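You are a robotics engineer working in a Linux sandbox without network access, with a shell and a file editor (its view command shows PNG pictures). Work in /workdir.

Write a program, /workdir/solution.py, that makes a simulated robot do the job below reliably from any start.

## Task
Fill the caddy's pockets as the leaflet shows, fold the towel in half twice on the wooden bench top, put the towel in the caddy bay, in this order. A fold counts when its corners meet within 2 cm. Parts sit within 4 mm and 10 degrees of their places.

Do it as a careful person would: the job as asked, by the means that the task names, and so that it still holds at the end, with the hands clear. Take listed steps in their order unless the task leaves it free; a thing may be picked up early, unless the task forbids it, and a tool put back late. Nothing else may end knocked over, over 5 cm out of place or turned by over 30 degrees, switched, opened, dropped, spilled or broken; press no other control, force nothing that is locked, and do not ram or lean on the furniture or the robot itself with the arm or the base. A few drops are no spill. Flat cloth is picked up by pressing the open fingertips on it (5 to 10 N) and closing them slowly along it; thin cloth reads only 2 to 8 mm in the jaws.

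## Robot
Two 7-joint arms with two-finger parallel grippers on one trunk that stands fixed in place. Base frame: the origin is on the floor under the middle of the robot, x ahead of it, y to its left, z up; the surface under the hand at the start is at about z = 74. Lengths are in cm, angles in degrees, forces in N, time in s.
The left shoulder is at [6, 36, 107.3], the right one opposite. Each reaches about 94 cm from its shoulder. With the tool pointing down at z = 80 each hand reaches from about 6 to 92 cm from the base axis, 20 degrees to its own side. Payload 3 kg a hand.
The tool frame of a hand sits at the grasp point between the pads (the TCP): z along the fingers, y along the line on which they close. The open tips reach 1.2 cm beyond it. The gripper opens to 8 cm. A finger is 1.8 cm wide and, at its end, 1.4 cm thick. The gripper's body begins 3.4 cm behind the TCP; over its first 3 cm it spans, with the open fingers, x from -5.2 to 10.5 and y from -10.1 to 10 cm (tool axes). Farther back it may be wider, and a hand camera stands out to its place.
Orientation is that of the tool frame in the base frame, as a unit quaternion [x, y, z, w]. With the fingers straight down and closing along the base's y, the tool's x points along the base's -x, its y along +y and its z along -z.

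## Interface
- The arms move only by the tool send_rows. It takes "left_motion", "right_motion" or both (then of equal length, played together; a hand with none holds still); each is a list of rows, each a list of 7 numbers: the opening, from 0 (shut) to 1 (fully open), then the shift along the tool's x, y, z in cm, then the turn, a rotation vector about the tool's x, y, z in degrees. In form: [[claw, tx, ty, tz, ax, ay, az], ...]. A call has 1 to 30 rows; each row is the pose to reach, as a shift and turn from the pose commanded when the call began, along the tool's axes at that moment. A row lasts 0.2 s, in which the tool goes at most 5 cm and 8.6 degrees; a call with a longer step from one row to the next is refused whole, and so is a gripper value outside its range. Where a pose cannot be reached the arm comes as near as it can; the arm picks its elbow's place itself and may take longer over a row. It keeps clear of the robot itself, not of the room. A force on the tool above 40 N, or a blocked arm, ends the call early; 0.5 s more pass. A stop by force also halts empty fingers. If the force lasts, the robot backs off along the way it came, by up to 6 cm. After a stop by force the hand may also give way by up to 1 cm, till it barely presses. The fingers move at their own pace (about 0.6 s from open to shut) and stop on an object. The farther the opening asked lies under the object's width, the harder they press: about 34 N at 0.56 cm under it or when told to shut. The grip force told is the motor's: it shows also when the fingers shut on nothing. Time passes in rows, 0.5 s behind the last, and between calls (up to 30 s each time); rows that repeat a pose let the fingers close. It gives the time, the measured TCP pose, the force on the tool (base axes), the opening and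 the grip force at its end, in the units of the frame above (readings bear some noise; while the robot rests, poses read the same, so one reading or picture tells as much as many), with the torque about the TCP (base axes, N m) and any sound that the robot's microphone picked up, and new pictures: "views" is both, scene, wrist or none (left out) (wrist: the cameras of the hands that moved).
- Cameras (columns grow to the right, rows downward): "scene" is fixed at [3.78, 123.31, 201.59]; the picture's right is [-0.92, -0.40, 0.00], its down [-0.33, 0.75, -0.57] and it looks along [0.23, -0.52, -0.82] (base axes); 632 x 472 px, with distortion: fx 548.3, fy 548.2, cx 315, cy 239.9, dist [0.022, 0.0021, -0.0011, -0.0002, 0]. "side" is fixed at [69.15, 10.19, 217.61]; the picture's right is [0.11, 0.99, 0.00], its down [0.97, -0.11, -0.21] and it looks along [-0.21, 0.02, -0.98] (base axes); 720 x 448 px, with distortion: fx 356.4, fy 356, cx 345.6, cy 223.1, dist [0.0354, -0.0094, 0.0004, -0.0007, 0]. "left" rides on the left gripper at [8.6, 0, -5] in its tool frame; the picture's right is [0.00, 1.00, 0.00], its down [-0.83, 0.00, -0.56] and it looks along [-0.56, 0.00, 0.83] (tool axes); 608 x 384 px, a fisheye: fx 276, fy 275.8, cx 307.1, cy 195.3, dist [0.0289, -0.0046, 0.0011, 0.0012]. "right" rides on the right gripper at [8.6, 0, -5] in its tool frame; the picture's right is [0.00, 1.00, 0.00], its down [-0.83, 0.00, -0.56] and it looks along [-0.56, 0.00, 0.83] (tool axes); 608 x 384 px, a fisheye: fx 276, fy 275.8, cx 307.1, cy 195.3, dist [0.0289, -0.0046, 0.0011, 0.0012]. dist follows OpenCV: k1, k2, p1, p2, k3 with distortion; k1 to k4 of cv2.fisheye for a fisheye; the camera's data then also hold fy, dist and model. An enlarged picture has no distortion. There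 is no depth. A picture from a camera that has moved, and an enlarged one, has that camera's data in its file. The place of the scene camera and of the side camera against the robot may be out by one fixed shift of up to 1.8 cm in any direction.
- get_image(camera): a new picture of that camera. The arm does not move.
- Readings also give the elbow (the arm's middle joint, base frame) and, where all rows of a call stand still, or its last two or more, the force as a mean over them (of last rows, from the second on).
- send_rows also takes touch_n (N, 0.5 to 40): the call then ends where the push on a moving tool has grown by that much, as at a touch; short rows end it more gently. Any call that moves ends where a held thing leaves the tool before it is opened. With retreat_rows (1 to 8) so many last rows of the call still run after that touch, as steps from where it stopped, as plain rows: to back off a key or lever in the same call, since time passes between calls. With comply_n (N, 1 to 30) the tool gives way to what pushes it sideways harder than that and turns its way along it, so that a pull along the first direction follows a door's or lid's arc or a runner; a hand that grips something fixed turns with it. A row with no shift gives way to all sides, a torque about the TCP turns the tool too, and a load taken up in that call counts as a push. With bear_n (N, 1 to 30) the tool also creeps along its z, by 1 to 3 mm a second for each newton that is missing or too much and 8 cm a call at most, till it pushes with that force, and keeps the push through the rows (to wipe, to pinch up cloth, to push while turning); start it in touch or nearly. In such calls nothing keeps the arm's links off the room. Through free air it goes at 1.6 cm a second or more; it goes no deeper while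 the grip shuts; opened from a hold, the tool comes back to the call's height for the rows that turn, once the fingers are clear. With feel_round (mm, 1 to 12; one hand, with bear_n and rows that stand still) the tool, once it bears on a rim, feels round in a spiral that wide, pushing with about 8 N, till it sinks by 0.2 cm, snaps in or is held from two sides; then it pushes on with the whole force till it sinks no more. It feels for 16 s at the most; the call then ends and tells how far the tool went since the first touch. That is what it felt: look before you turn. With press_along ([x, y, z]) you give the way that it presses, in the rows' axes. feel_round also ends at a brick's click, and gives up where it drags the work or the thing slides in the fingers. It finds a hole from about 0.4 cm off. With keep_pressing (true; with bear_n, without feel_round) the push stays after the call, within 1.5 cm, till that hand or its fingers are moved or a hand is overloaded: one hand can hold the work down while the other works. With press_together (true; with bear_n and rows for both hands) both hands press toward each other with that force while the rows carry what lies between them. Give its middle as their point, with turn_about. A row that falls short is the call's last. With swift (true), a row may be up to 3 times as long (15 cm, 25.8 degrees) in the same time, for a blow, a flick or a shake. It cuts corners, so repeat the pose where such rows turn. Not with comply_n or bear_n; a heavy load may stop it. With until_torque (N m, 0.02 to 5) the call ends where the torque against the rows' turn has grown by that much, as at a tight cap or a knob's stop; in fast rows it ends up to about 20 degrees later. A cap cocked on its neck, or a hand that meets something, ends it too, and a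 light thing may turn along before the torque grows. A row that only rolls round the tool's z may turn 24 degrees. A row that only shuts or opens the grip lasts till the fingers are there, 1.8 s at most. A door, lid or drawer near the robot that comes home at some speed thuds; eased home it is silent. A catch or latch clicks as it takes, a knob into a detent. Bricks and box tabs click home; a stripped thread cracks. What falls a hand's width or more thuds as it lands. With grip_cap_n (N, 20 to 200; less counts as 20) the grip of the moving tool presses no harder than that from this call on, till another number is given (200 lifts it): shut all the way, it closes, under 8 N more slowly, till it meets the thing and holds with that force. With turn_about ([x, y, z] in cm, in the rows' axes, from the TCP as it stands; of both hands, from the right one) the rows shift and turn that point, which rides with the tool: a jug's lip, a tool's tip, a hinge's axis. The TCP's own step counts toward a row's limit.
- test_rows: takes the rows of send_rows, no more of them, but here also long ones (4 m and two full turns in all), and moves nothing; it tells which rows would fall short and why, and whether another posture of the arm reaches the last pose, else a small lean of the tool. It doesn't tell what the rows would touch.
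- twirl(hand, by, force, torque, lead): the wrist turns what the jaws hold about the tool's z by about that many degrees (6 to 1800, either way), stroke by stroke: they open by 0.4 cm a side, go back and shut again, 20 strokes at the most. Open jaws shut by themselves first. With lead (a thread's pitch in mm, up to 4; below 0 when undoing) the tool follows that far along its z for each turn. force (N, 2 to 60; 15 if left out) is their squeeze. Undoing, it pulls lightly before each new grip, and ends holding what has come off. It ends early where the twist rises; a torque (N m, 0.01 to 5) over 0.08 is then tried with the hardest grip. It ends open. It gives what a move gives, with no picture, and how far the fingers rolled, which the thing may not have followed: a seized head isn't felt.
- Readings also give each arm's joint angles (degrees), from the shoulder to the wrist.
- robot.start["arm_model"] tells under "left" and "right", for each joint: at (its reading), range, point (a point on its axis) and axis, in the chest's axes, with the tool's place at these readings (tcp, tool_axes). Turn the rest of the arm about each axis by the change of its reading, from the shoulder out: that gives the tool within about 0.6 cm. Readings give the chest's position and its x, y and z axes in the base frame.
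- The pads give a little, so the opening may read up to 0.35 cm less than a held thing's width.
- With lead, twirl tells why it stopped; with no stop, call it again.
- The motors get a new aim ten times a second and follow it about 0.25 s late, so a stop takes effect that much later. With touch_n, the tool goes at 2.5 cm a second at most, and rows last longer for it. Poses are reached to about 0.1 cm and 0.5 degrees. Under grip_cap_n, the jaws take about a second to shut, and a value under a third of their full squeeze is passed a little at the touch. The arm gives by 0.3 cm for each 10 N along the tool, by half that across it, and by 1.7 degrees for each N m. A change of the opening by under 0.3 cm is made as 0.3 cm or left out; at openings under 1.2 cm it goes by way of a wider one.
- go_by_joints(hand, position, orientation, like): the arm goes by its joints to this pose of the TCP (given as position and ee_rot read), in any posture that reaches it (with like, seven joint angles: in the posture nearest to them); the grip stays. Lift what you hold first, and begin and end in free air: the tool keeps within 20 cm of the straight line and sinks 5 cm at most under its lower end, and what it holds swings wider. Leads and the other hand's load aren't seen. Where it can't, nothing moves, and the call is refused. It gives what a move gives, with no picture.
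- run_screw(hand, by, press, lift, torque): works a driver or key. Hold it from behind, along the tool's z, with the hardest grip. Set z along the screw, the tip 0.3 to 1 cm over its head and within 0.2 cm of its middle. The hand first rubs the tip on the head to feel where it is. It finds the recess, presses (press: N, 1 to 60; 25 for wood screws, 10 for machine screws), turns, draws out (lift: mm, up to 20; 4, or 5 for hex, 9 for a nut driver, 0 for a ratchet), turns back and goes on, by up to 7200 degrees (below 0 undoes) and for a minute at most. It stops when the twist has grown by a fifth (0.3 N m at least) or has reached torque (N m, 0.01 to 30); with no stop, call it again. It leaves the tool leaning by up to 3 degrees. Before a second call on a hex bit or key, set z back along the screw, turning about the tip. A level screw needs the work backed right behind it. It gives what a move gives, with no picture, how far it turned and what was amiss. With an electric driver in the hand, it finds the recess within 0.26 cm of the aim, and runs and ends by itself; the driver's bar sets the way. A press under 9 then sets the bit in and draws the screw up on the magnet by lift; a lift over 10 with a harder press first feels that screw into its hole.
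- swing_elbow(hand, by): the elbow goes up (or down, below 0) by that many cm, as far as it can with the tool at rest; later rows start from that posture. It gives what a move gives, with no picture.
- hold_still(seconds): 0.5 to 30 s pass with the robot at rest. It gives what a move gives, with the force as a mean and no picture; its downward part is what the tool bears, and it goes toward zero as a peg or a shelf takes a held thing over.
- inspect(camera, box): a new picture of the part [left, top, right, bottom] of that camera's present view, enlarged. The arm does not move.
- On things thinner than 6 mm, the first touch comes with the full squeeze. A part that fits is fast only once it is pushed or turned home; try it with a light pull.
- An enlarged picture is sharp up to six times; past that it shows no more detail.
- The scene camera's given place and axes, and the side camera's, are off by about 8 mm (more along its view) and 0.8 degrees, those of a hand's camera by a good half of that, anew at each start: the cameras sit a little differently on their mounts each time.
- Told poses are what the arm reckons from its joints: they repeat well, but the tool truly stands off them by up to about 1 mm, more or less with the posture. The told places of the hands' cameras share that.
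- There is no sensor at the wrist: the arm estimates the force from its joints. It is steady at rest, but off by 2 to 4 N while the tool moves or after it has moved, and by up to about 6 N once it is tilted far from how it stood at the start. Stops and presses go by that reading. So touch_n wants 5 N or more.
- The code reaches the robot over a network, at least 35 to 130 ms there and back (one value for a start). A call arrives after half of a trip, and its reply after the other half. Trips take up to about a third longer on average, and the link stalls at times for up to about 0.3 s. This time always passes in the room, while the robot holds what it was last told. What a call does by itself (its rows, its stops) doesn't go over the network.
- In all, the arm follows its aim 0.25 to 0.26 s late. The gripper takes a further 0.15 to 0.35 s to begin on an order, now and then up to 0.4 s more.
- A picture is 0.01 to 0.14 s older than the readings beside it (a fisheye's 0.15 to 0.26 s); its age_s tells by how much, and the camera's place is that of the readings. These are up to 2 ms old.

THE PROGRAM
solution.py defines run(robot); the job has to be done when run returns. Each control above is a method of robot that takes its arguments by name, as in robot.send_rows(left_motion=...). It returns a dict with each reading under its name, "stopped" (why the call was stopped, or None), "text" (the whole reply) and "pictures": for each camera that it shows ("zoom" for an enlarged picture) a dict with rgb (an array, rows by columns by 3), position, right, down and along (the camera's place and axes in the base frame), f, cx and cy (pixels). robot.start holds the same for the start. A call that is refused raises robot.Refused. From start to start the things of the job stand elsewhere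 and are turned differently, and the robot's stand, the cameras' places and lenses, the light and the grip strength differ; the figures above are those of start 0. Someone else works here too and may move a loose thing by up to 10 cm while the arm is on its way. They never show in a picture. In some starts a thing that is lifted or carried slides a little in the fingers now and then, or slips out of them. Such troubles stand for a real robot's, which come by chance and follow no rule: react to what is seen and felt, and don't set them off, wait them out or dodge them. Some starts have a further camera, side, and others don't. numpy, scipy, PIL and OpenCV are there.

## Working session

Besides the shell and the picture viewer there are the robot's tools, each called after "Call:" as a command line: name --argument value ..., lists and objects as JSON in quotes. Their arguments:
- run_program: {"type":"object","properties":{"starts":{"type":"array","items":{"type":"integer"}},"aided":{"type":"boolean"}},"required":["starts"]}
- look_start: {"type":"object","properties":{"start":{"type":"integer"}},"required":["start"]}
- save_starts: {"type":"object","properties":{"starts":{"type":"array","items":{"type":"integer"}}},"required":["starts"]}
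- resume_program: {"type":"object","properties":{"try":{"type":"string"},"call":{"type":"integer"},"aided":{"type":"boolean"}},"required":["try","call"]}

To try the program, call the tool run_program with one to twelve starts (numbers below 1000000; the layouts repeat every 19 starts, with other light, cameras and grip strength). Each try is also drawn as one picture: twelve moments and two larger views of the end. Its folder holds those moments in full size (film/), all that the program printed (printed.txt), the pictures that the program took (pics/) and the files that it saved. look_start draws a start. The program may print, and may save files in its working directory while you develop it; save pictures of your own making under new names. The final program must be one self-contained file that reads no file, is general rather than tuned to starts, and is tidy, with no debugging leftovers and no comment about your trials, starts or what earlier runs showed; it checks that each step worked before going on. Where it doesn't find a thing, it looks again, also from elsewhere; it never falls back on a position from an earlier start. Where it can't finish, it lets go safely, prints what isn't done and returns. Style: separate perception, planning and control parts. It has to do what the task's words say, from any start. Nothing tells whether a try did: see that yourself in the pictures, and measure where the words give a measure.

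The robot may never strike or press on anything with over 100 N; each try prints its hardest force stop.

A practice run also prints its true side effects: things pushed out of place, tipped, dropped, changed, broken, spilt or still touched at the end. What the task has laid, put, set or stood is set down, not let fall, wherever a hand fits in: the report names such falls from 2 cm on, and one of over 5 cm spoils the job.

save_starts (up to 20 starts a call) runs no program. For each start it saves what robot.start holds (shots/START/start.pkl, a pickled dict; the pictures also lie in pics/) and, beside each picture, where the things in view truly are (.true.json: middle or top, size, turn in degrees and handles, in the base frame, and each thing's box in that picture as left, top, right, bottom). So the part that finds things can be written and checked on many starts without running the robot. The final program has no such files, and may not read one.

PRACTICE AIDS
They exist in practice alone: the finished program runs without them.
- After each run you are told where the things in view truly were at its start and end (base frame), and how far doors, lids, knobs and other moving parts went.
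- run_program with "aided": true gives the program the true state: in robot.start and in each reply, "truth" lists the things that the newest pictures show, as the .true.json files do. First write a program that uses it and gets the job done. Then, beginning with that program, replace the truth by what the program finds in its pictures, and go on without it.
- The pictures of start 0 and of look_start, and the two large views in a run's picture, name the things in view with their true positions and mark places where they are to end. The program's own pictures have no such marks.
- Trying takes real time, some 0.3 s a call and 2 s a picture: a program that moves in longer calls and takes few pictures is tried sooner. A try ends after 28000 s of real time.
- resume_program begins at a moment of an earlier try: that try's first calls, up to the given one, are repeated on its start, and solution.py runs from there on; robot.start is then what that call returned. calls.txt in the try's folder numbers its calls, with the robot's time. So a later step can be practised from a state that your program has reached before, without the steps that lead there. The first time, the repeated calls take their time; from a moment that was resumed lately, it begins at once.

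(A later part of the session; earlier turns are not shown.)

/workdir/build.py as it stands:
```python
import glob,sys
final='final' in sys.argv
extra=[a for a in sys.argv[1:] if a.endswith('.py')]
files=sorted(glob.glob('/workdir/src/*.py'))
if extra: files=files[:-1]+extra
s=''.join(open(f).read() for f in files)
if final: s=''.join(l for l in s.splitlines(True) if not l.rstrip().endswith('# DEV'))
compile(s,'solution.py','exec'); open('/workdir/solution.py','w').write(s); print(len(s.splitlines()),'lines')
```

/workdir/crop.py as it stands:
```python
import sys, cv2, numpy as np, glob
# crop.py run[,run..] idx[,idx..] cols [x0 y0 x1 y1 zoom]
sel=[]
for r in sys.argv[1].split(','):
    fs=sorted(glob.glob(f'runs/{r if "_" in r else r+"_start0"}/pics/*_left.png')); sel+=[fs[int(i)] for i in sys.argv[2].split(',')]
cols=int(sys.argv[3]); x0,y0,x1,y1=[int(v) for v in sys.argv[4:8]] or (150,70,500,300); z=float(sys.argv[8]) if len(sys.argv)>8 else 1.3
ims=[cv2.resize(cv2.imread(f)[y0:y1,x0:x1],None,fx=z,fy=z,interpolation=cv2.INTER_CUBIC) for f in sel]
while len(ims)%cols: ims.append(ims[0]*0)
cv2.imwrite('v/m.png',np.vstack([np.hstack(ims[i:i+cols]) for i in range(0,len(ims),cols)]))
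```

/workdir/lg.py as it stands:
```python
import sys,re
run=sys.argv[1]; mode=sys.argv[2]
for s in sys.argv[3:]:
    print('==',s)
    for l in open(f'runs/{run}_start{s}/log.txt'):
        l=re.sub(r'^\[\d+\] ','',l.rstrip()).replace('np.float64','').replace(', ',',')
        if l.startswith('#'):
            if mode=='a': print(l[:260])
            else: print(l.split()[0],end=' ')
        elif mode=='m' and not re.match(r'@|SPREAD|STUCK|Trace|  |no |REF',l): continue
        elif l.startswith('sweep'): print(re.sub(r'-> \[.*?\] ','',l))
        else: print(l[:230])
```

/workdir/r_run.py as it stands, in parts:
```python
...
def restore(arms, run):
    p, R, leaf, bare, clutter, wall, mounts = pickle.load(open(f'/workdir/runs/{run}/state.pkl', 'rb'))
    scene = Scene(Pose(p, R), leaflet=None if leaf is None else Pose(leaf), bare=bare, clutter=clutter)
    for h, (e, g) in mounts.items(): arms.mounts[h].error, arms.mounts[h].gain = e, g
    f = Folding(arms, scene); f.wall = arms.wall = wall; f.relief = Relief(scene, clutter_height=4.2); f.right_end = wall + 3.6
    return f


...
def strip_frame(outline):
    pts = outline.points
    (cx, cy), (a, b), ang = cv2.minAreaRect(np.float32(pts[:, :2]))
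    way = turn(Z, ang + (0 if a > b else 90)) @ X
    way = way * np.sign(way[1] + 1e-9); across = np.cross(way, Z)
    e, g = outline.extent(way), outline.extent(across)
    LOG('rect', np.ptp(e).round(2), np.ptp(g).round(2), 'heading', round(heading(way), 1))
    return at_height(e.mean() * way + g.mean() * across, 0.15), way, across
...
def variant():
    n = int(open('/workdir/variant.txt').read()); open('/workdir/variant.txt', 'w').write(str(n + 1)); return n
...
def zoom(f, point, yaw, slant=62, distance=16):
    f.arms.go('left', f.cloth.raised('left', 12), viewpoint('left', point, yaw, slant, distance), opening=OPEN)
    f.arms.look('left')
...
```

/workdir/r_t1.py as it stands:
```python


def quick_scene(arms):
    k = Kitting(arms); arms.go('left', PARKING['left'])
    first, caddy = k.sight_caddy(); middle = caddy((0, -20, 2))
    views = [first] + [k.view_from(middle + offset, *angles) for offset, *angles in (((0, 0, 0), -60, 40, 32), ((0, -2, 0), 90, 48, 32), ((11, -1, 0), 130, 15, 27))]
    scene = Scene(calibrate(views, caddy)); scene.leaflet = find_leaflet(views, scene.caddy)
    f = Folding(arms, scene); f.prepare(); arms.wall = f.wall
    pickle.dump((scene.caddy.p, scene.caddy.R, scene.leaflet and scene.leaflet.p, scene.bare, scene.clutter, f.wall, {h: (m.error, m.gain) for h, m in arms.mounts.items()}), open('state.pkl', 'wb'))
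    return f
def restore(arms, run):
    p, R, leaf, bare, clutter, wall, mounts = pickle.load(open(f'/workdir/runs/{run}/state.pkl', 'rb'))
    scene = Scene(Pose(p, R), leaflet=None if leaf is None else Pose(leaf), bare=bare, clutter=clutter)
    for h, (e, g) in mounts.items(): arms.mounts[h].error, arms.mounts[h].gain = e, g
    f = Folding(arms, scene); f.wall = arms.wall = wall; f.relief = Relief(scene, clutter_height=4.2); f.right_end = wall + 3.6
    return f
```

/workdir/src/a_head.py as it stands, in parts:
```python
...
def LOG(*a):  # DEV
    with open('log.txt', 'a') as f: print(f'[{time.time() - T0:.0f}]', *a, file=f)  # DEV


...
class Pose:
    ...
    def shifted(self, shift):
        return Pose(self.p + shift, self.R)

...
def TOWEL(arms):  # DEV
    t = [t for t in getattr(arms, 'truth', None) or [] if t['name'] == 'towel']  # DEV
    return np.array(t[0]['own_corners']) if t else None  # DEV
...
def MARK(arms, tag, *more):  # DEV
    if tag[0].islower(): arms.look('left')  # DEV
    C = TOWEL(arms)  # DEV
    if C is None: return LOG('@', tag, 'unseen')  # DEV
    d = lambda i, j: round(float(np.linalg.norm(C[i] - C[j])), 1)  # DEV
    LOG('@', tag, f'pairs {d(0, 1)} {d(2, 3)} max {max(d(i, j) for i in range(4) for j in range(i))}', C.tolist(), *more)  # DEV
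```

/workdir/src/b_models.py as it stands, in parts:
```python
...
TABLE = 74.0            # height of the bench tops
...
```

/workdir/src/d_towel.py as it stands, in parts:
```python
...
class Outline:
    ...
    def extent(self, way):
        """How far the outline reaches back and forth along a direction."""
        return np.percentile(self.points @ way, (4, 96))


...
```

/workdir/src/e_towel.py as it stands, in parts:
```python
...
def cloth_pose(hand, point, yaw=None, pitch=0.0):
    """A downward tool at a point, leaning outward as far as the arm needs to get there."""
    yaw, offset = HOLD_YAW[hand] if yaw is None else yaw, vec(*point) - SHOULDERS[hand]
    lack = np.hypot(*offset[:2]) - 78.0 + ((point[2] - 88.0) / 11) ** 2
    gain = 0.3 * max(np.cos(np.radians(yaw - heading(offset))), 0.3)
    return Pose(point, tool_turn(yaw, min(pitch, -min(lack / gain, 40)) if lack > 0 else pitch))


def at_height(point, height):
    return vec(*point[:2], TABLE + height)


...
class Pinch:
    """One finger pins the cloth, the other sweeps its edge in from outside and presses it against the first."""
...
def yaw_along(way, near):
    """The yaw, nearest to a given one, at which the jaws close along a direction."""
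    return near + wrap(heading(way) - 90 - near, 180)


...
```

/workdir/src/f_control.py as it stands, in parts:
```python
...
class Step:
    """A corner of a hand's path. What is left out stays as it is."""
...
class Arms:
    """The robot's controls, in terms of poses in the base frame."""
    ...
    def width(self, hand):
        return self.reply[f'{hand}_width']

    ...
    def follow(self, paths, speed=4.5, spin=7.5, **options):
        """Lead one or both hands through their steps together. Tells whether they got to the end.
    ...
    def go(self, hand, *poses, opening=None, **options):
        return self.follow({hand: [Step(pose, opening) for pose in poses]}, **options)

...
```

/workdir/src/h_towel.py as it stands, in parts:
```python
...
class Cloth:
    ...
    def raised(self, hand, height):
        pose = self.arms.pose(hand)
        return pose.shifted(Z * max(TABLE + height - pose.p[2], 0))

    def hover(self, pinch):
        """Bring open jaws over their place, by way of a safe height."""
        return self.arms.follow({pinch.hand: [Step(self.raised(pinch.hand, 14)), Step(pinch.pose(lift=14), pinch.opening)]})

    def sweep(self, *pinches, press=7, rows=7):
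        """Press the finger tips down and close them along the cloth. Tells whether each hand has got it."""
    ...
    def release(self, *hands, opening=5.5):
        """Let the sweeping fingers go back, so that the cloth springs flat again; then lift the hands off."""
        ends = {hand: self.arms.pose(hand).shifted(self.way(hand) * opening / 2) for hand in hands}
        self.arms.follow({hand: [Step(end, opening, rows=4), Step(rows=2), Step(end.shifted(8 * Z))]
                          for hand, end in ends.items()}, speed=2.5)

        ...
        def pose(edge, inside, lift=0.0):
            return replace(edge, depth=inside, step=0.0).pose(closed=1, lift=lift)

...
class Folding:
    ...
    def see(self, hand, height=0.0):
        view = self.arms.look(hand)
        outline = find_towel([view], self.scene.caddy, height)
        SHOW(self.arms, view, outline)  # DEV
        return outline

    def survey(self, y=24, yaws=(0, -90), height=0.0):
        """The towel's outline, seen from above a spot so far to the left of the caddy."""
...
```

```bash
cd /workdir && python lg.py 068 b 0; python crop.py 068 1,2,3,-3,-2,-1 3 60 0 560 354 1.0
```

```text
== 0
#0 @ FOLD1 pairs 1.1 0.8 max 39.8 [[37.2,24.8,74.1],[36.2,25.0,74.6],[36.3,64.6,74.5],[36.7,64.1,74.1]]
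rect 39.02 13.81 heading 89.7
sweep left [42.79 64.38] yaw -0 w0.52
@ shut pairs 1.1 1.2 max 36.8 [[37.1,24.9,74.1],[36.1,25.1,74.5],[37.1,61.1,75.6],[37.5,61.7,74.7]] 0.52
@ hang 2 pairs 5.4 1.7 max 37.5 [[40.0,67.9,76.3],[36.4,64.3,78.2],[38.8,68.0,113.8],[39.4,69.2,112.8]] [ 44.88  67.28 113.9 ] 0.5
#1 @ top pairs 4.5 1.7 max 31.9 [[40.1,65.2,75.1],[36.1,63.5,74.1],[38.9,35.9,87.6],[39.5,37.2,86.6]]
[(50.9,66.8 a59 s6/8),(39.2,38.5 a138 s9/3)]
target [38.1  64.35 74.6 ] [45.04 52.64 74.15]
@ held 2 pairs 4.4 1.7 max 9.4 [[40.2,65.2,75.1],[36.2,63.7,74.1],[32.1,60.5,75.9],[32.6,61.7,74.8]] [38.14 60.11 76.34]
#2 @ FOLD2 pairs 4.4 1.6 max 9.4 [[40.2,65.4,74.9],[36.2,63.8,74.1],[31.5,63.4,74.1],[31.6,61.8,74.1]]
rect 18.25 18.44 heading 9.4
```

View /workdir/v/m.png

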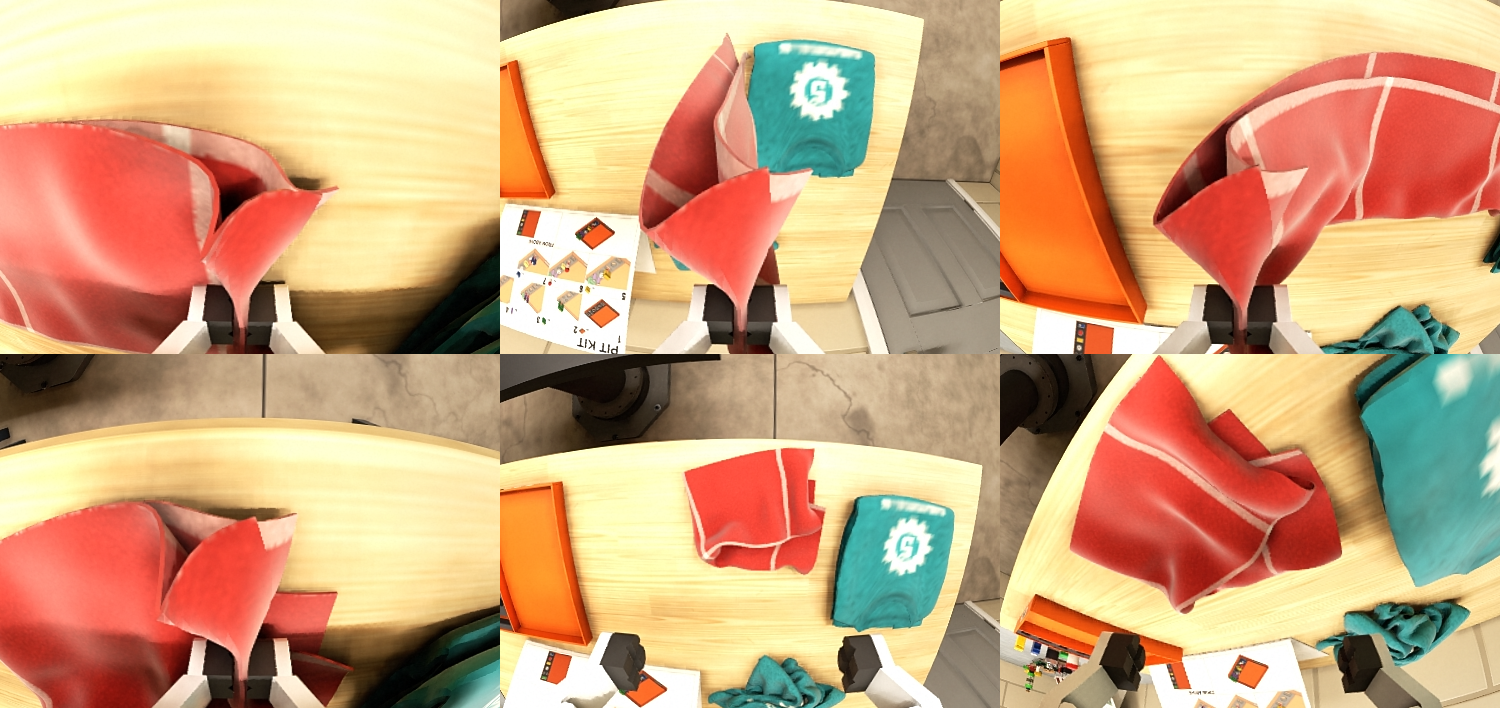

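```bash
cd /workdir
cat >> r_d1.py <<'E'
def nfold(f, depth=5.0, step=0.3, pull=8, low=2.4, short=4.0, opening=6):
    arms, cloth = f.arms, f.cloth
    o = f.see('left', 0.15); MARK(arms, 'FOLD1')
    c, way, across = strip_frame(o); half = np.ptp(o.extent(way)) / 2 + 0.2
    p = Pinch('left', c + half * way, way, yaw_along(way, 0), depth=depth, margin=0.9, step=step)
    if not (cloth.hover(p) and cloth.sweep(p, rows=8)): return False
    MARK(arms, 'shut', arms.width('left'))
    at = lambda point: cloth_pose('left', point, p.yaw)
    arms.go('left', at(at_height(c + (half - depth) * way, 6.5)), at(at_height(c + (half - depth + pull) * way, 6.5)), speed=2.5)
    r = 19.7 - short; crease = at_height(c + (pull + 0.5) * way, 1.3)
    arc = lambda a, k=1: at(crease + k * r * (np.cos(np.radians(a)) * way + np.sin(np.radians(a)) * Z))
    arms.go('left', arc(45, .95), arc(70, .92), arc(95, .9), speed=2.5)
    o = f.see('left', 0.1); MARK(arms, 'top')
    ends = sorted(o.corners, key=lambda k: k.tip @ way)[:2]
    target = np.mean([k.tip for k in ends], 0) - 0.2 * way; LOG('target', target, ends)
    crease = at_height(target + 19.7 * way, 1.3)
    if not arms.go('left', arc(125, .9), arc(148, .95), arc(165), at(at_height(target + short * way, low)), speed=1.5): return
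    MARK(arms, 'held 2', arms.pose('left').p)
    cloth.sweeper['left'] *= -1; cloth.release('left', opening=opening)
    o = f.survey(18, yaws=(0,), height=0.4); MARK(arms, 'FOLD2'); c, way, across = strip_frame(o)
    zoom(f, c - 7 * way, 0, 62, 20); zoom(f, c - 7 * way, 70, 55, 20)
E
cat > r_x.py <<'E'
def run(robot):
    arms = Arms(robot); f = restore(arms, '038_start0'); cloth = f.cloth
    try: nfold(f)
    except Exception: LOG(__import__('traceback').format_exc())
E
echo 0 > variant.txt; cat r_t1.py r_d1.py r_x.py > r_run.py; python build.py r_run.py
```

```text
2527 lines
```

Call:
resume_program --try "062_start0" --call 77 --aided true

```text
start 0: the program ran to its end; ended at 193 s after 19 calls; force stops 0; side effects: none; picture: runs/069_start0/film.png
truly, at the start (base frame, cm): spare servo middle [42.7, -13.2, 77.2], turned -90.0 degrees; grease pot middle [53.1, -10.1, 77.6], turned -118.0 degrees; fuse case middle [38.1, -13.2, 77.3], turned -90.0 degrees; spare motor middle [47.7, -13.2, 78.5], turned -90.0 degrees; purple cell middle [62.9, -11.0, 78.6], turned -90.0 degrees; purple cell middle [62.9, -15.4, 78.6], turned -90.0 degrees; battery pack middle [54.4, -23.1, 75.0], turned -175.0 degrees; towel middle [50.5, 39.5, 76.1], its own corners [[55.9, 37.6, 74.1], [53.2, 50.4, 75.6], [51.2, 48.2, 74.1], [39.9, 30.4, 74.1]], 25% lying open; wooden bench top top [67.5, 37.0, 74.0], turned 90.0 degrees; caddy bay top [50.5, 13.0, 74.6], turned -90.0 degrees; processor module middle [57.1, -52.8, 76.4], turned -90.0 degrees; cube relay middle [62.7, -57.3, 76.9], turned -90.0 degrees; cube relay middle [62.7, -51.1, 76.9], turned -90.0 degrees; module board middle [65.5, -57.3, 75.0], turned -90.0 degrees; driver module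 middle [68.3, -57.3, 76.6], turned -90.0 degrees; driver module middle [68.3, -51.3, 76.6], turned -90.0 degrees
truly, at the end (base frame, cm): spare servo middle [42.7, -13.2, 77.2], turned -90.0 degrees; grease pot middle [53.1, -10.1, 77.6], turned -118.0 degrees; fuse case middle [38.1, -13.2, 77.3], turned -90.0 degrees; spare motor middle [47.7, -13.2, 78.5], turned -90.0 degrees; purple cell middle [62.9, -11.0, 78.6], turned -90.0 degrees; purple cell middle [62.9, -15.4, 78.6], turned -90.0 degrees; battery pack middle [54.4, -23.1, 75.0], turned -175.0 degrees; towel middle [42.7, 41.2, 74.5], its own corners [[36.9, 32.3, 74.1], [36.0, 32.5, 74.3], [37.0, 30.7, 74.1], [37.5, 31.8, 76.3]], 26% lying open; wooden bench top top [67.5, 37.0, 74.0], turned 90.0 degrees; caddy bay top [50.5, 13.0, 74.6], turned -90.0 degrees; pit caddy middle [50.5, 9.0, 75.5], turned -90.0 degrees; spares board middle [50.5, -13.2, 75.2], turned -90.0 degrees; pit kit leaflet middle [80.0, 23.4, 87.3], turned -94.0 degrees; processor module middle [57.1, -52.8, 76.4], turned -90.0 degrees
```

```bash
cd /workdir && python lg.py 069 b 0; python crop.py 069 1,3,-4,-3,-2,-1 3 60 0 560 354 1.0; tail -12 runs/069_start0/calls.txt | tr '\n' ';'
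```

```text
== 0
#0 @ FOLD1 pairs 1.1 0.8 max 39.8 [[37.2,24.8,74.1],[36.2,25.0,74.6],[36.3,64.6,74.5],[36.7,64.1,74.1]]
rect 39.02 13.75 heading 89.7
sweep left [42.75 64.38] yaw -0 w0.62
@ shut pairs 1.1 1.8 max 37.1 [[37.1,25.0,74.1],[36.1,25.2,74.5],[37.7,62.0,77.0],[37.8,62.1,75.2]] 0.62
#1 @ top pairs 1.2 1.8 max 26.7 [[36.9,32.1,74.1],[35.9,32.4,74.6],[36.8,53.6,90.0],[37.5,54.1,88.4]]
target [42.95 31.6  74.15] [(49.9,31.7 a81 s10/18),(36.0,31.9 a88 s22/13)]
@ held 2 pairs 1.0 1.8 max 5.5 [[37.1,32.4,74.1],[36.2,32.6,74.5],[36.8,36.8,76.8],[37.7,37.7,75.5]] [42.97 35.59 76.51]
#2 @ FOLD2 pairs 0.9 2.5 max 2.6 [[36.9,32.3,74.1],[36.0,32.5,74.3],[37.0,30.7,74.1],[37.5,31.8,76.3]]
rect 19.59 14.3 heading 91.4
   SHORT [[6.4,11.09]] [<[35.5  34.05 83.16] yaw -180.0 z [ 0.47 -0.   -0.88]>] time_s: 189.8 | left_position: [37.03,35.9,89.1] | left_ee_rot: [0.002,0.989,0.001,0.147] | left_wrist_force: [0.1,0.8,3.7] | left_moment: [-0.23,0.12
85 175.0 s send_rows;86 175.1 s get_image;87 175.5 s get_image;88 179.6 s send_rows;89 179.8 s get_image;90 182.4 s send_rows;91 185.0 s send_rows;92 185.2 s get_image;93 189.8 s send_rows;94 189.9 s get_image;95 192.8 s send_rows;96 192.9 s get_image;
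```

View /workdir/v/m.png

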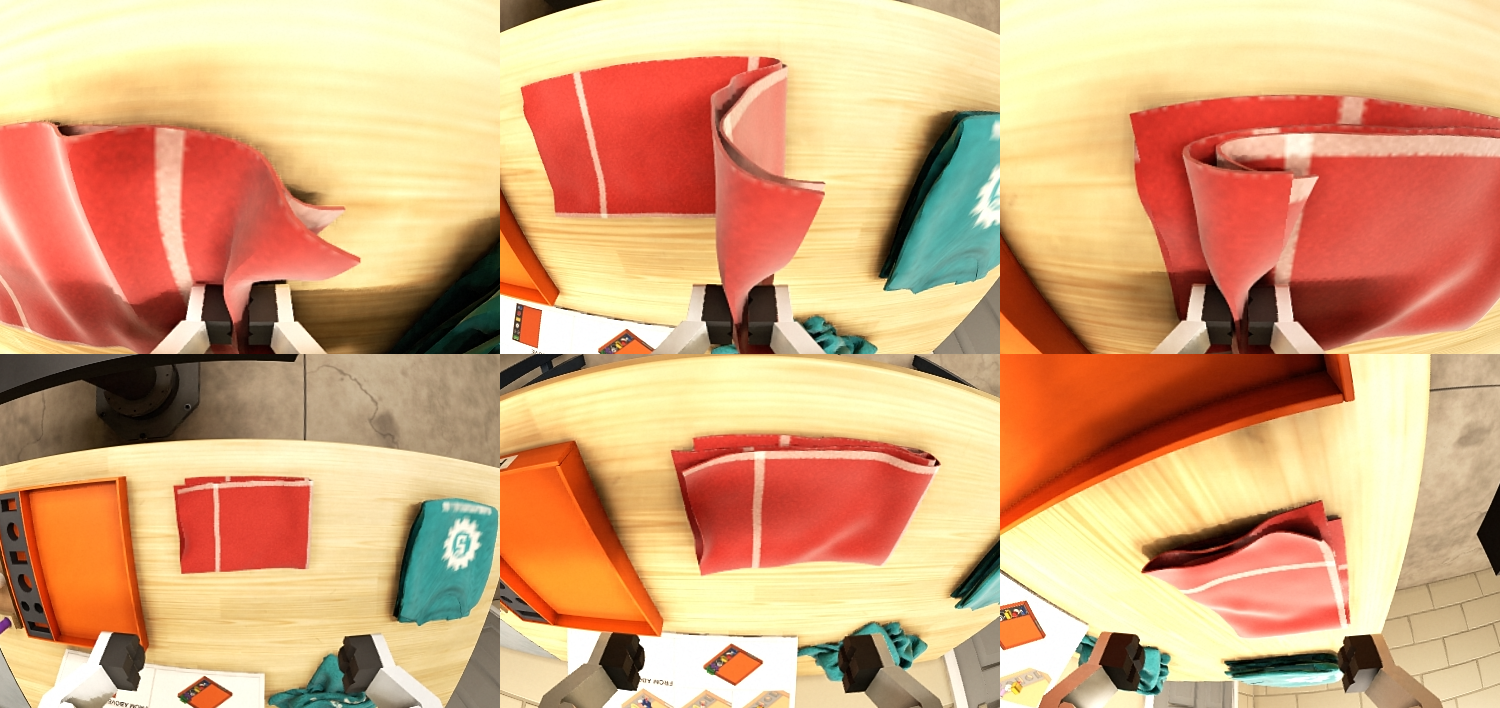

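```bash
cd /workdir
sed -i 's/zoom(f, c - 7 \* way, 0, 62, 20); zoom(f, c - 7 \* way, 70, 55, 20)/zoom(f, c - 3 * way, 50, 55, 24)/' r_d1.py
cat > r_x.py <<'E'
def run(robot):
    arms = Arms(robot); f = restore(arms, '038_start0'); cloth = f.cloth
    try: nfold(f, **[dict(short=5.4), dict(short=6.2, low=3.4)][variant()])
    except Exception: LOG(__import__('traceback').format_exc())
E
echo 0 > variant.txt; cat r_t1.py r_d1.py r_x.py > r_run.py; python build.py r_run.py
```

```text
2527 lines
```

Call:
resume_program --try "062_start0" --call 77 --aided true

```text
start 0: the program ran to its end; ended at 188 s after 17 calls; force stops 0; side effects: none; picture: runs/070_start0/film.png
truly, at the start (base frame, cm): spare servo middle [42.7, -13.2, 77.2], turned -90.0 degrees; grease pot middle [53.1, -10.1, 77.6], turned -118.0 degrees; fuse case middle [38.1, -13.2, 77.3], turned -90.0 degrees; spare motor middle [47.7, -13.2, 78.5], turned -90.0 degrees; purple cell middle [62.9, -11.0, 78.6], turned -90.0 degrees; purple cell middle [62.9, -15.4, 78.6], turned -90.0 degrees; battery pack middle [54.4, -23.1, 75.0], turned -175.0 degrees; towel middle [50.5, 39.5, 76.1], its own corners [[55.9, 37.6, 74.1], [53.2, 50.4, 75.6], [51.2, 48.2, 74.1], [39.9, 30.4, 74.1]], 25% lying open; wooden bench top top [67.5, 37.0, 74.0], turned 90.0 degrees; caddy bay top [50.5, 13.0, 74.6], turned -90.0 degrees; processor module middle [57.1, -52.8, 76.4], turned -90.0 degrees; cube relay middle [62.7, -57.3, 76.9], turned -90.0 degrees; cube relay middle [62.7, -51.1, 76.9], turned -90.0 degrees; module board middle [65.5, -57.3, 75.0], turned -90.0 degrees; driver module middle [68.3, -57.3, 76.6], turned -90.0 degrees; driver module middle [68.3, -51.3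, 76.6], turned -90.0 degrees
truly, at the end (base frame, cm): spare servo middle [42.7, -13.2, 77.2], turned -90.0 degrees; grease pot middle [53.1, -10.1, 77.6], turned -118.0 degrees; fuse case middle [38.1, -13.2, 77.3], turned -90.0 degrees; spare motor middle [47.7, -13.2, 78.5], turned -90.0 degrees; purple cell middle [62.9, -11.0, 78.6], turned -90.0 degrees; purple cell middle [62.9, -15.4, 78.6], turned -90.0 degrees; battery pack middle [54.4, -23.1, 75.0], turned -175.0 degrees; towel middle [42.8, 42.5, 74.6], its own corners [[37.0, 33.2, 74.1], [36.0, 33.5, 74.5], [37.8, 31.4, 74.3], [37.0, 35.3, 76.3]], 26% lying open; wooden bench top top [67.5, 37.0, 74.0], turned 90.0 degrees; caddy bay top [50.5, 13.0, 74.6], turned -90.0 degrees; pit caddy middle [50.5, 9.0, 75.5], turned -90.0 degrees; spares board middle [50.5, -13.2, 75.2], turned -90.0 degrees; pit kit leaflet middle [80.0, 23.4, 87.3], turned -94.0 degrees; processor module middle [57.1, -52.8, 76.4], turned -90.0 degrees
```

Call:
resume_program --try "062_start0" --call 77 --aided true

```text
start 0: the program ran to its end; ended at 187 s after 17 calls; force stops 0; side effects: none; picture: runs/071_start0/film.png
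truly, at the start (base frame, cm): spare servo middle [42.7, -13.2, 77.2], turned -90.0 degrees; grease pot middle [53.1, -10.1, 77.6], turned -118.0 degrees; fuse case middle [38.1, -13.2, 77.3], turned -90.0 degrees; spare motor middle [47.7, -13.2, 78.5], turned -90.0 degrees; purple cell middle [62.9, -11.0, 78.6], turned -90.0 degrees; purple cell middle [62.9, -15.4, 78.6], turned -90.0 degrees; battery pack middle [54.4, -23.1, 75.0], turned -175.0 degrees; towel middle [50.5, 39.5, 76.1], its own corners [[55.9, 37.6, 74.1], [53.2, 50.4, 75.6], [51.2, 48.2, 74.1], [39.9, 30.4, 74.1]], 25% lying open; wooden bench top top [67.5, 37.0, 74.0], turned 90.0 degrees; caddy bay top [50.5, 13.0, 74.6], turned -90.0 degrees; processor module middle [57.1, -52.8, 76.4], turned -90.0 degrees; cube relay middle [62.7, -57.3, 76.9], turned -90.0 degrees; cube relay middle [62.7, -51.1, 76.9], turned -90.0 degrees; module board middle [65.5, -57.3, 75.0], turned -90.0 degrees; driver module middle [68.3, -57.3, 76.6], turned -90.0 degrees; driver module middle [68.3, -51.3, 76.6], turned -90.0 degrees
truly, at the end (base frame, cm): spare servo middle [42.7, -13.2, 77.2], turned -90.0 degrees; grease pot middle [53.1, -10.1, 77.6], turned -118.0 degrees; fuse case middle [38.1, -13.2, 77.3], turned -90.0 degrees; spare motor middle [47.7, -13.2, 78.5], turned -90.0 degrees; purple cell middle [62.9, -11.0, 78.6], turned -90.0 degrees; purple cell middle [62.9, -15.4, 78.6], turned -90.0 degrees; battery pack middle [54.4, -23.1, 75.0], turned -175.0 degrees; towel middle [42.7, 42.8, 74.6], its own corners [[37.0, 33.2, 74.1], [36.0, 33.5, 74.5], [37.9, 31.8, 74.8], [37.1, 35.4, 76.0]], 25% lying open; wooden bench top top [67.5, 37.0, 74.0], turned 90.0 degrees; caddy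 bay top [50.5, 13.0, 74.6], turned -90.0 degrees; pit caddy middle [50.5, 9.0, 75.5], turned -90.0 degrees; spares board middle [50.5, -13.2, 75.2], turned -90.0 degrees; pit kit leaflet middle [80.0, 23.4, 87.3], turned -94.0 degrees; processor module middle [57.1, -52.8, 76.4], turned -90.0 degrees; cube relay middle [62.7, -51.1, 76.9], turned -90.0 degrees
```

```bash
cd /workdir && python lg.py 070 m 0;python lg.py 071 m 0; python crop.py 070,071 -3,-2,-1 3 60 0 560 354 1.0
```

```text
== 0
#0 @ FOLD1 pairs 1.1 0.8 max 39.8 [[37.2,24.8,74.1],[36.2,25.0,74.6],[36.3,64.6,74.5],[36.7,64.1,74.1]]
@ shut pairs 1.2 0.4 max 35.9 [[37.1,25.2,74.1],[36.1,25.5,74.6],[36.7,61.0,74.8],[36.9,61.1,74.5]] 0.5
#1 @ top pairs 1.1 0.4 max 22.7 [[37.0,33.2,74.1],[36.0,33.4,74.6],[36.6,51.6,87.2],[36.7,51.9,86.9]]
@ held 2 pairs 1.2 0.3 max 5.0 [[37.1,33.2,74.1],[36.1,33.5,74.6],[37.0,37.9,75.5],[37.0,38.1,75.3]] [43.1 37.9 76.4]
#2 @ FOLD2 pairs 1.1 4.5 max 4.5 [[37.0,33.2,74.1],[36.0,33.5,74.5],[37.8,31.4,74.3],[37.0,35.3,76.3]]
== 0
#0 @ FOLD1 pairs 1.1 0.8 max 39.8 [[37.2,24.8,74.1],[36.2,25.0,74.6],[36.3,64.6,74.5],[36.7,64.1,74.1]]
@ shut pairs 1.1 0.9 max 35.7 [[37.1,25.1,74.1],[36.1,25.3,74.5],[36.6,60.2,75.2],[36.8,60.8,74.6]] 0.42
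#1 @ top pairs 1.2 0.9 max 23.0 [[37.0,33.2,74.1],[36.0,33.5,74.6],[36.6,51.8,86.9],[36.6,52.6,86.5]]
@ held 2 pairs 1.2 0.9 max 7.6 [[37.0,33.2,74.1],[36.0,33.5,74.6],[37.0,39.4,77.3],[37.3,40.2,77.0]] [43.1  38.79 77.56]
#2 @ FOLD2 pairs 1.1 3.9 max 3.9 [[37.0,33.2,74.1],[36.0,33.5,74.5],[37.9,31.8,74.8],[37.1,35.4,76.0]]
```

View /workdir/v/m.png

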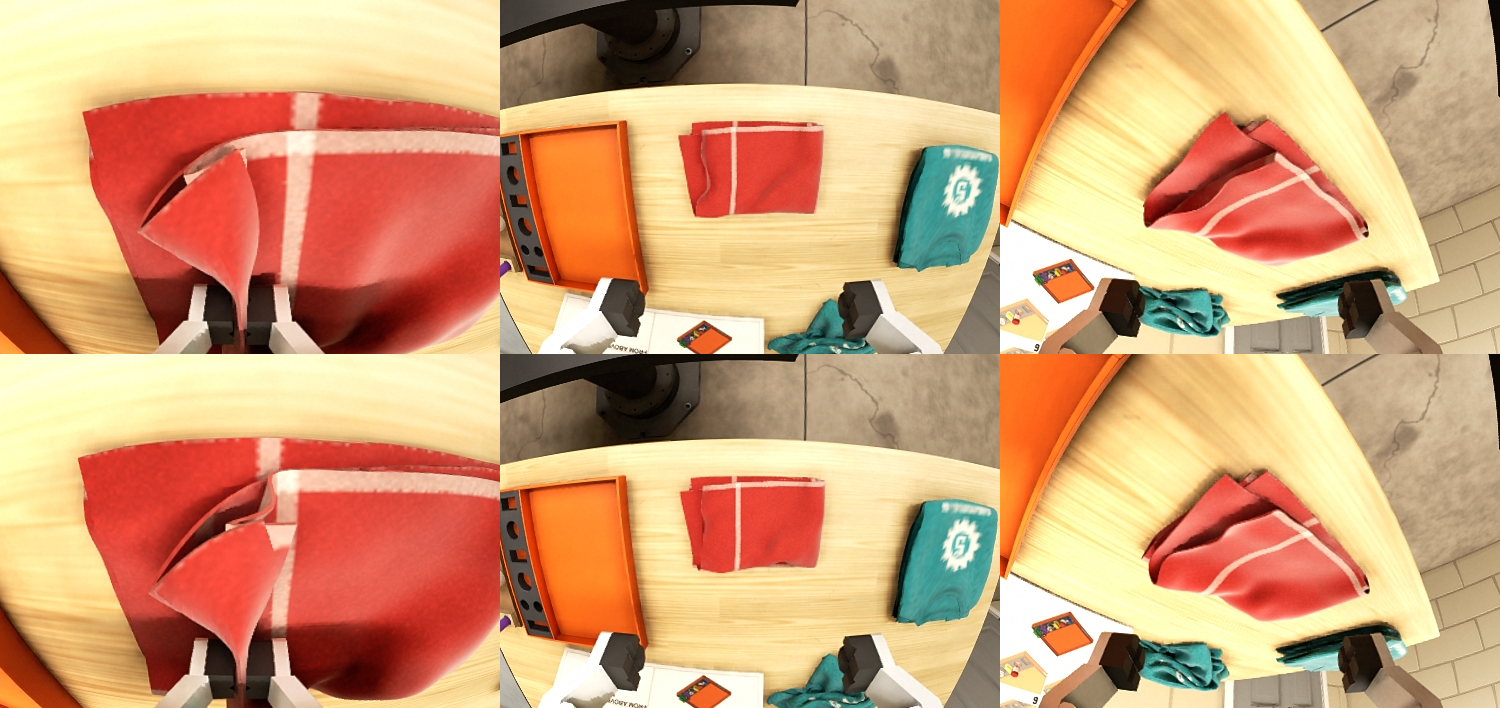

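```bash
cd /workdir
python - <<'E'
s=open('r_d1.py').read()
s+='''
def edge_lay(f, y=36, low=2.0, hang=23, need=0.27):
    arms, cloth = f.arms, f.cloth
    if arms.width('left') < need: return
    at = lambda x, y, h, yaw=0: cloth_pose('left', (x, f.wall + y, TABLE + h), yaw)
    arms.go('left', cloth.raised('left', 16), at(44, 26, hang), speed=2)
    arms.go('left', at(36, y, hang, -45), at(28, y, hang, -90), speed=2, spin=5)
    MARK(arms, 'hang 2', arms.pose('left').p, arms.width('left'))
    if not arms.go('left', at(28, y, 8, -90), at(32, y, 3.5, -90), at(49, y, 3, -90), at(52, y, low, -90), speed=2): return
    MARK(arms, 'held 2', arms.pose('left').p)
    e = arms.pose('left').shifted(2.5 * X)
    arms.follow({'left': [Step(e, 5.0, rows=4), Step(rows=2), Step(e.shifted(2 * X + 9 * Z))]}, speed=2)
    o = f.survey(30, yaws=(0,), height=0.4); MARK(arms, 'FOLD2'); c, way, across = strip_frame(o)
    zoom(f, c, 90, 58, 24)
'''
open('r_d1.py','w').write(s)
E
cat > r_x.py <<'E'
def run(robot):
    arms = Arms(robot); f = restore(arms, '038_start0'); cloth = f.cloth; arms.openings['left'] = 0
    try: edge_lay(f, y=33)
    except Exception: LOG(__import__('traceback').format_exc())
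E
echo 0 > variant.txt; cat r_t1.py r_d1.py r_x.py > r_run.py; python build.py r_run.py; tail -2 runs/066_start0/calls.txt
```

```text
2541 lines
88 181.8 s send_rows
89 182.0 s get_image
```

Call:
resume_program --try "066_start0" --call 89 --aided true

```text
start 0: the program ran to its end; ended at 208 s after 10 calls; force stops 0; side effects: none; picture: runs/072_start0/film.png
truly, at the start (base frame, cm): spare servo middle [42.7, -13.2, 77.2], turned -90.0 degrees; grease pot middle [53.1, -10.1, 77.6], turned -118.0 degrees; fuse case middle [38.1, -13.2, 77.3], turned -90.0 degrees; spare motor middle [47.7, -13.2, 78.5], turned -90.0 degrees; purple cell middle [62.9, -11.0, 78.6], turned -90.0 degrees; purple cell middle [62.9, -15.4, 78.6], turned -90.0 degrees; battery pack middle [54.4, -23.1, 75.0], turned -175.0 degrees; towel middle [50.5, 39.5, 76.1], its own corners [[55.9, 37.6, 74.1], [53.2, 50.4, 75.6], [51.2, 48.2, 74.1], [39.9, 30.4, 74.1]], 25% lying open; wooden bench top top [67.5, 37.0, 74.0], turned 90.0 degrees; caddy bay top [50.5, 13.0, 74.6], turned -90.0 degrees; processor module middle [57.1, -52.8, 76.4], turned -90.0 degrees; cube relay middle [62.7, -57.3, 76.9], turned -90.0 degrees; cube relay middle [62.7, -51.1, 76.9], turned -90.0 degrees; module board middle [65.5, -57.3, 75.0], turned -90.0 degrees; driver module middle [68.3, -57.3, 76.6], turned -90.0 degrees; driver module middle [68.3, -51.3, 76.6], turned -90.0 degrees
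truly, at the end (base frame, cm): spare servo middle [42.7, -13.2, 77.2], turned -90.0 degrees; grease pot middle [53.1, -10.1, 77.6], turned -118.0 degrees; fuse case middle [38.1, -13.2, 77.3], turned -90.0 degrees; spare motor middle [47.7, -13.2, 78.5], turned -90.0 degrees; purple cell middle [62.9, -11.0, 78.6], turned -90.0 degrees; purple cell middle [62.9, -15.4, 78.6], turned -90.0 degrees; battery pack middle [54.4, -23.1, 75.0], turned -175.0 degrees; towel middle [44.8, 56.8, 74.5], its own corners [[34.4, 62.2, 74.1], [35.8, 63.6, 74.9], [36.7, 63.9, 74.1], [34.2, 61.6, 74.1]], 27% lying open; wooden bench top top [67.5, 37.0, 74.0], turned 90.0 degrees; caddy bay top [50.5, 13.0, 74.6], turned -90.0 degrees; spares board middle [50.5, -13.2, 75.2], turned -90.0 degrees; folded team t-shirt middle [48.9, 77.7, 77.1], turned -89.0 degrees; folded team t-shirt middle [49.8, 78.2, 75.0], turned -91.0 degrees; team t-shirt middle [78.5, 60.8, 76.6], its own corners (two of the hem, then the upper outer ends) [[84.0, 63.1, 74.6], [81.4, 58.5, 74.2], [77.6, 64.2, 74.1], [78.6, 46.2, 74.7]], the middle of its top edge [74.5, 57.0, 74.2], 20% lying open; pit caddy middle [50.5, 9.0, 75.5], turned -90.0 degrees; pit kit leaflet middle [80.0, 23.4, 87.3], turned -94.0 degrees
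```

```bash
cd /workdir && python lg.py 072 m 0; python crop.py 072 -4,-3,-2,-1 2 60 0 560 354 1.3
```

```text
== 0
@ hang 2 pairs 3.0 3.6 max 3.9 [[28.1,60.7,77.3],[26.6,62.6,79.0],[30.3,63.1,79.4],[28.2,61.1,77.2]] [27.95 56.26 96.98] 0.29
@ held 2 pairs 2.3 3.4 max 3.4 [[34.1,62.1,74.1],[35.6,63.6,74.9],[36.4,63.9,74.1],[34.0,61.5,74.1]] [52.02 56.29 76.07]
#0 @ FOLD2 pairs 2.1 3.4 max 3.4 [[34.4,62.2,74.1],[35.8,63.6,74.9],[36.7,63.9,74.1],[34.2,61.6,74.1]]
```

View /workdir/v/m.png

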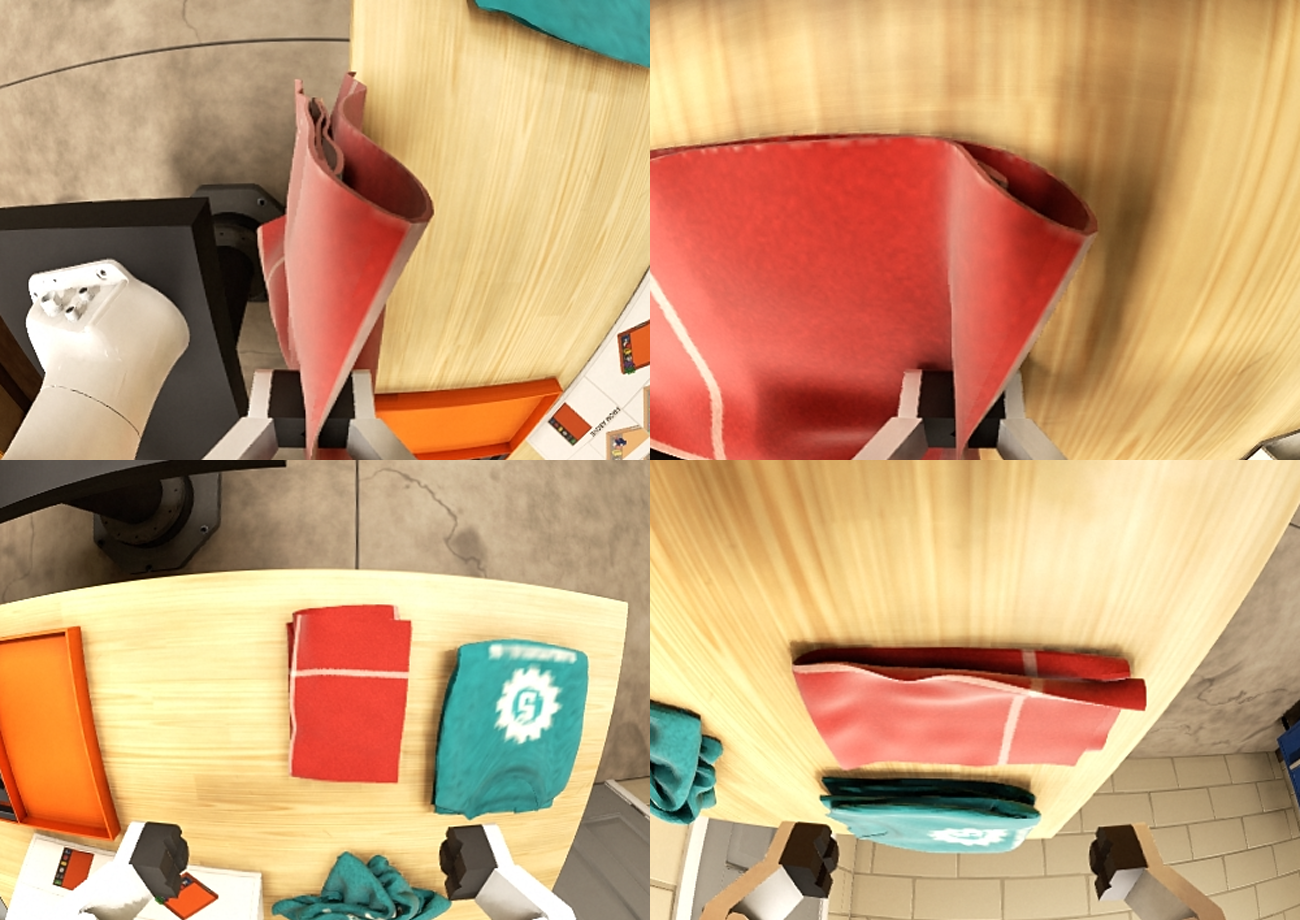

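```bash
cd /workdir
python - <<'E'
s=open('r_d1.py').read()
s=s.replace("target = np.mean([k.tip for k in ends], 0) - 0.2 * way; LOG('target', target, ends)\n    crease = at_height(target + 19.7 * way, 1.3)","target = np.mean([k.tip for k in ends], 0); C = TOWEL(arms); true = C[C[:, 2].argsort()[:2]].mean(0); LOG('@ bias', (true - target) @ way); target = target + way * ((true - target) @ way)\n    crease = at_height(target + 19.7 * way, 1.3)")
open('r_d1.py','w').write(s)
E
cat > r_x.py <<'E'
def run(robot):
    arms = Arms(robot); f = restore(arms, '038_start0'); cloth = f.cloth
    try: nfold(f, **[dict(depth=4.4, short=5.8), dict(depth=4.4, short=5.0, low=3.0)][variant()])
    except Exception: LOG(__import__('traceback').format_exc())
E
echo 0 > variant.txt; cat r_t1.py r_d1.py r_x.py > r_run.py; python build.py r_run.py
```

```text
2541 lines
```

Call:
resume_program --try "062_start0" --call 77 --aided true

```text
start 0: the program ran to its end; ended at 188 s after 17 calls; force stops 0; side effects: none; picture: runs/073_start0/film.png
truly, at the start (base frame, cm): spare servo middle [42.7, -13.2, 77.2], turned -90.0 degrees; grease pot middle [53.1, -10.1, 77.6], turned -118.0 degrees; fuse case middle [38.1, -13.2, 77.3], turned -90.0 degrees; spare motor middle [47.7, -13.2, 78.5], turned -90.0 degrees; purple cell middle [62.9, -11.0, 78.6], turned -90.0 degrees; purple cell middle [62.9, -15.4, 78.6], turned -90.0 degrees; battery pack middle [54.4, -23.1, 75.0], turned -175.0 degrees; towel middle [50.5, 39.5, 76.1], its own corners [[55.9, 37.6, 74.1], [53.2, 50.4, 75.6], [51.2, 48.2, 74.1], [39.9, 30.4, 74.1]], 25% lying open; wooden bench top top [67.5, 37.0, 74.0], turned 90.0 degrees; caddy bay top [50.5, 13.0, 74.6], turned -90.0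 degrees; processor module middle [57.1, -52.8, 76.4], turned -90.0 degrees; cube relay middle [62.7, -57.3, 76.9], turned -90.0 degrees; cube relay middle [62.7, -51.1, 76.9], turned -90.0 degrees; module board middle [65.5, -57.3, 75.0], turned -90.0 degrees; driver module middle [68.3, -57.3, 76.6], turned -90.0 degrees; driver module middle [68.3, -51.3, 76.6], turned -90.0 degrees
truly, at the end (base frame, cm): spare servo middle [42.7, -13.2, 77.2], turned -90.0 degrees; grease pot middle [53.1, -10.1, 77.6], turned -118.0 degrees; fuse case middle [38.1, -13.2, 77.3], turned -90.0 degrees; spare motor middle [47.7, -13.2, 78.5], turned -90.0 degrees; purple cell middle [62.9, -11.0, 78.6], turned -90.0 degrees; purple cell middle [62.9, -15.4, 78.6], turned -90.0 degrees; battery pack middle [54.4, -23.1, 75.0], turned -175.0 degrees; towel middle [42.6, 42.0, 74.5], its own corners [[36.9, 32.2, 74.1], [35.9, 32.5, 74.5], [37.8, 31.6, 74.8], [41.4, 37.2, 77.8]], 26% lying open; wooden bench top top [67.5, 37.0, 74.0], turned 90.0 degrees; caddy bay top [50.5, 13.0, 74.6], turned -90.0 degrees; pit caddy middle [50.5, 9.0, 75.5], turned -90.0 degrees; spares board middle [50.5, -13.2, 75.2], turned -90.0 degrees; pit kit leaflet middle [80.0, 23.4, 87.3], turned -94.0 degrees; processor module middle [57.1, -52.8, 76.4], turned -90.0 degrees
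```

```bash
cd /workdir && python lg.py 073 m 0; python crop.py 073 1,-3,-2,-1 2 60 0 560 354 1.3
```

```text
== 0
#0 @ FOLD1 pairs 1.1 0.8 max 39.8 [[37.2,24.8,74.1],[36.2,25.0,74.6],[36.3,64.6,74.5],[36.7,64.1,74.1]]
@ shut pairs 1.0 3.8 max 38.1 [[37.0,25.0,74.1],[36.1,25.2,74.6],[38.7,62.9,77.7],[39.9,62.7,74.1]] 0.57
#1 @ top pairs 1.1 5.2 max 25.9 [[36.9,32.7,74.1],[36.0,33.0,74.6],[37.4,53.8,89.1],[40.6,53.4,85.0]]
@ bias 0.4252722121745561
@ held 2 pairs 1.1 4.9 max 8.6 [[36.9,32.7,74.1],[35.9,32.9,74.6],[37.4,39.6,78.0],[40.7,40.0,74.4]] [43.06 38.57 76.43]
#2 @ FOLD2 pairs 1.1 7.3 max 8.0 [[36.9,32.2,74.1],[35.9,32.5,74.5],[37.8,31.6,74.8],[41.4,37.2,77.8]]
```

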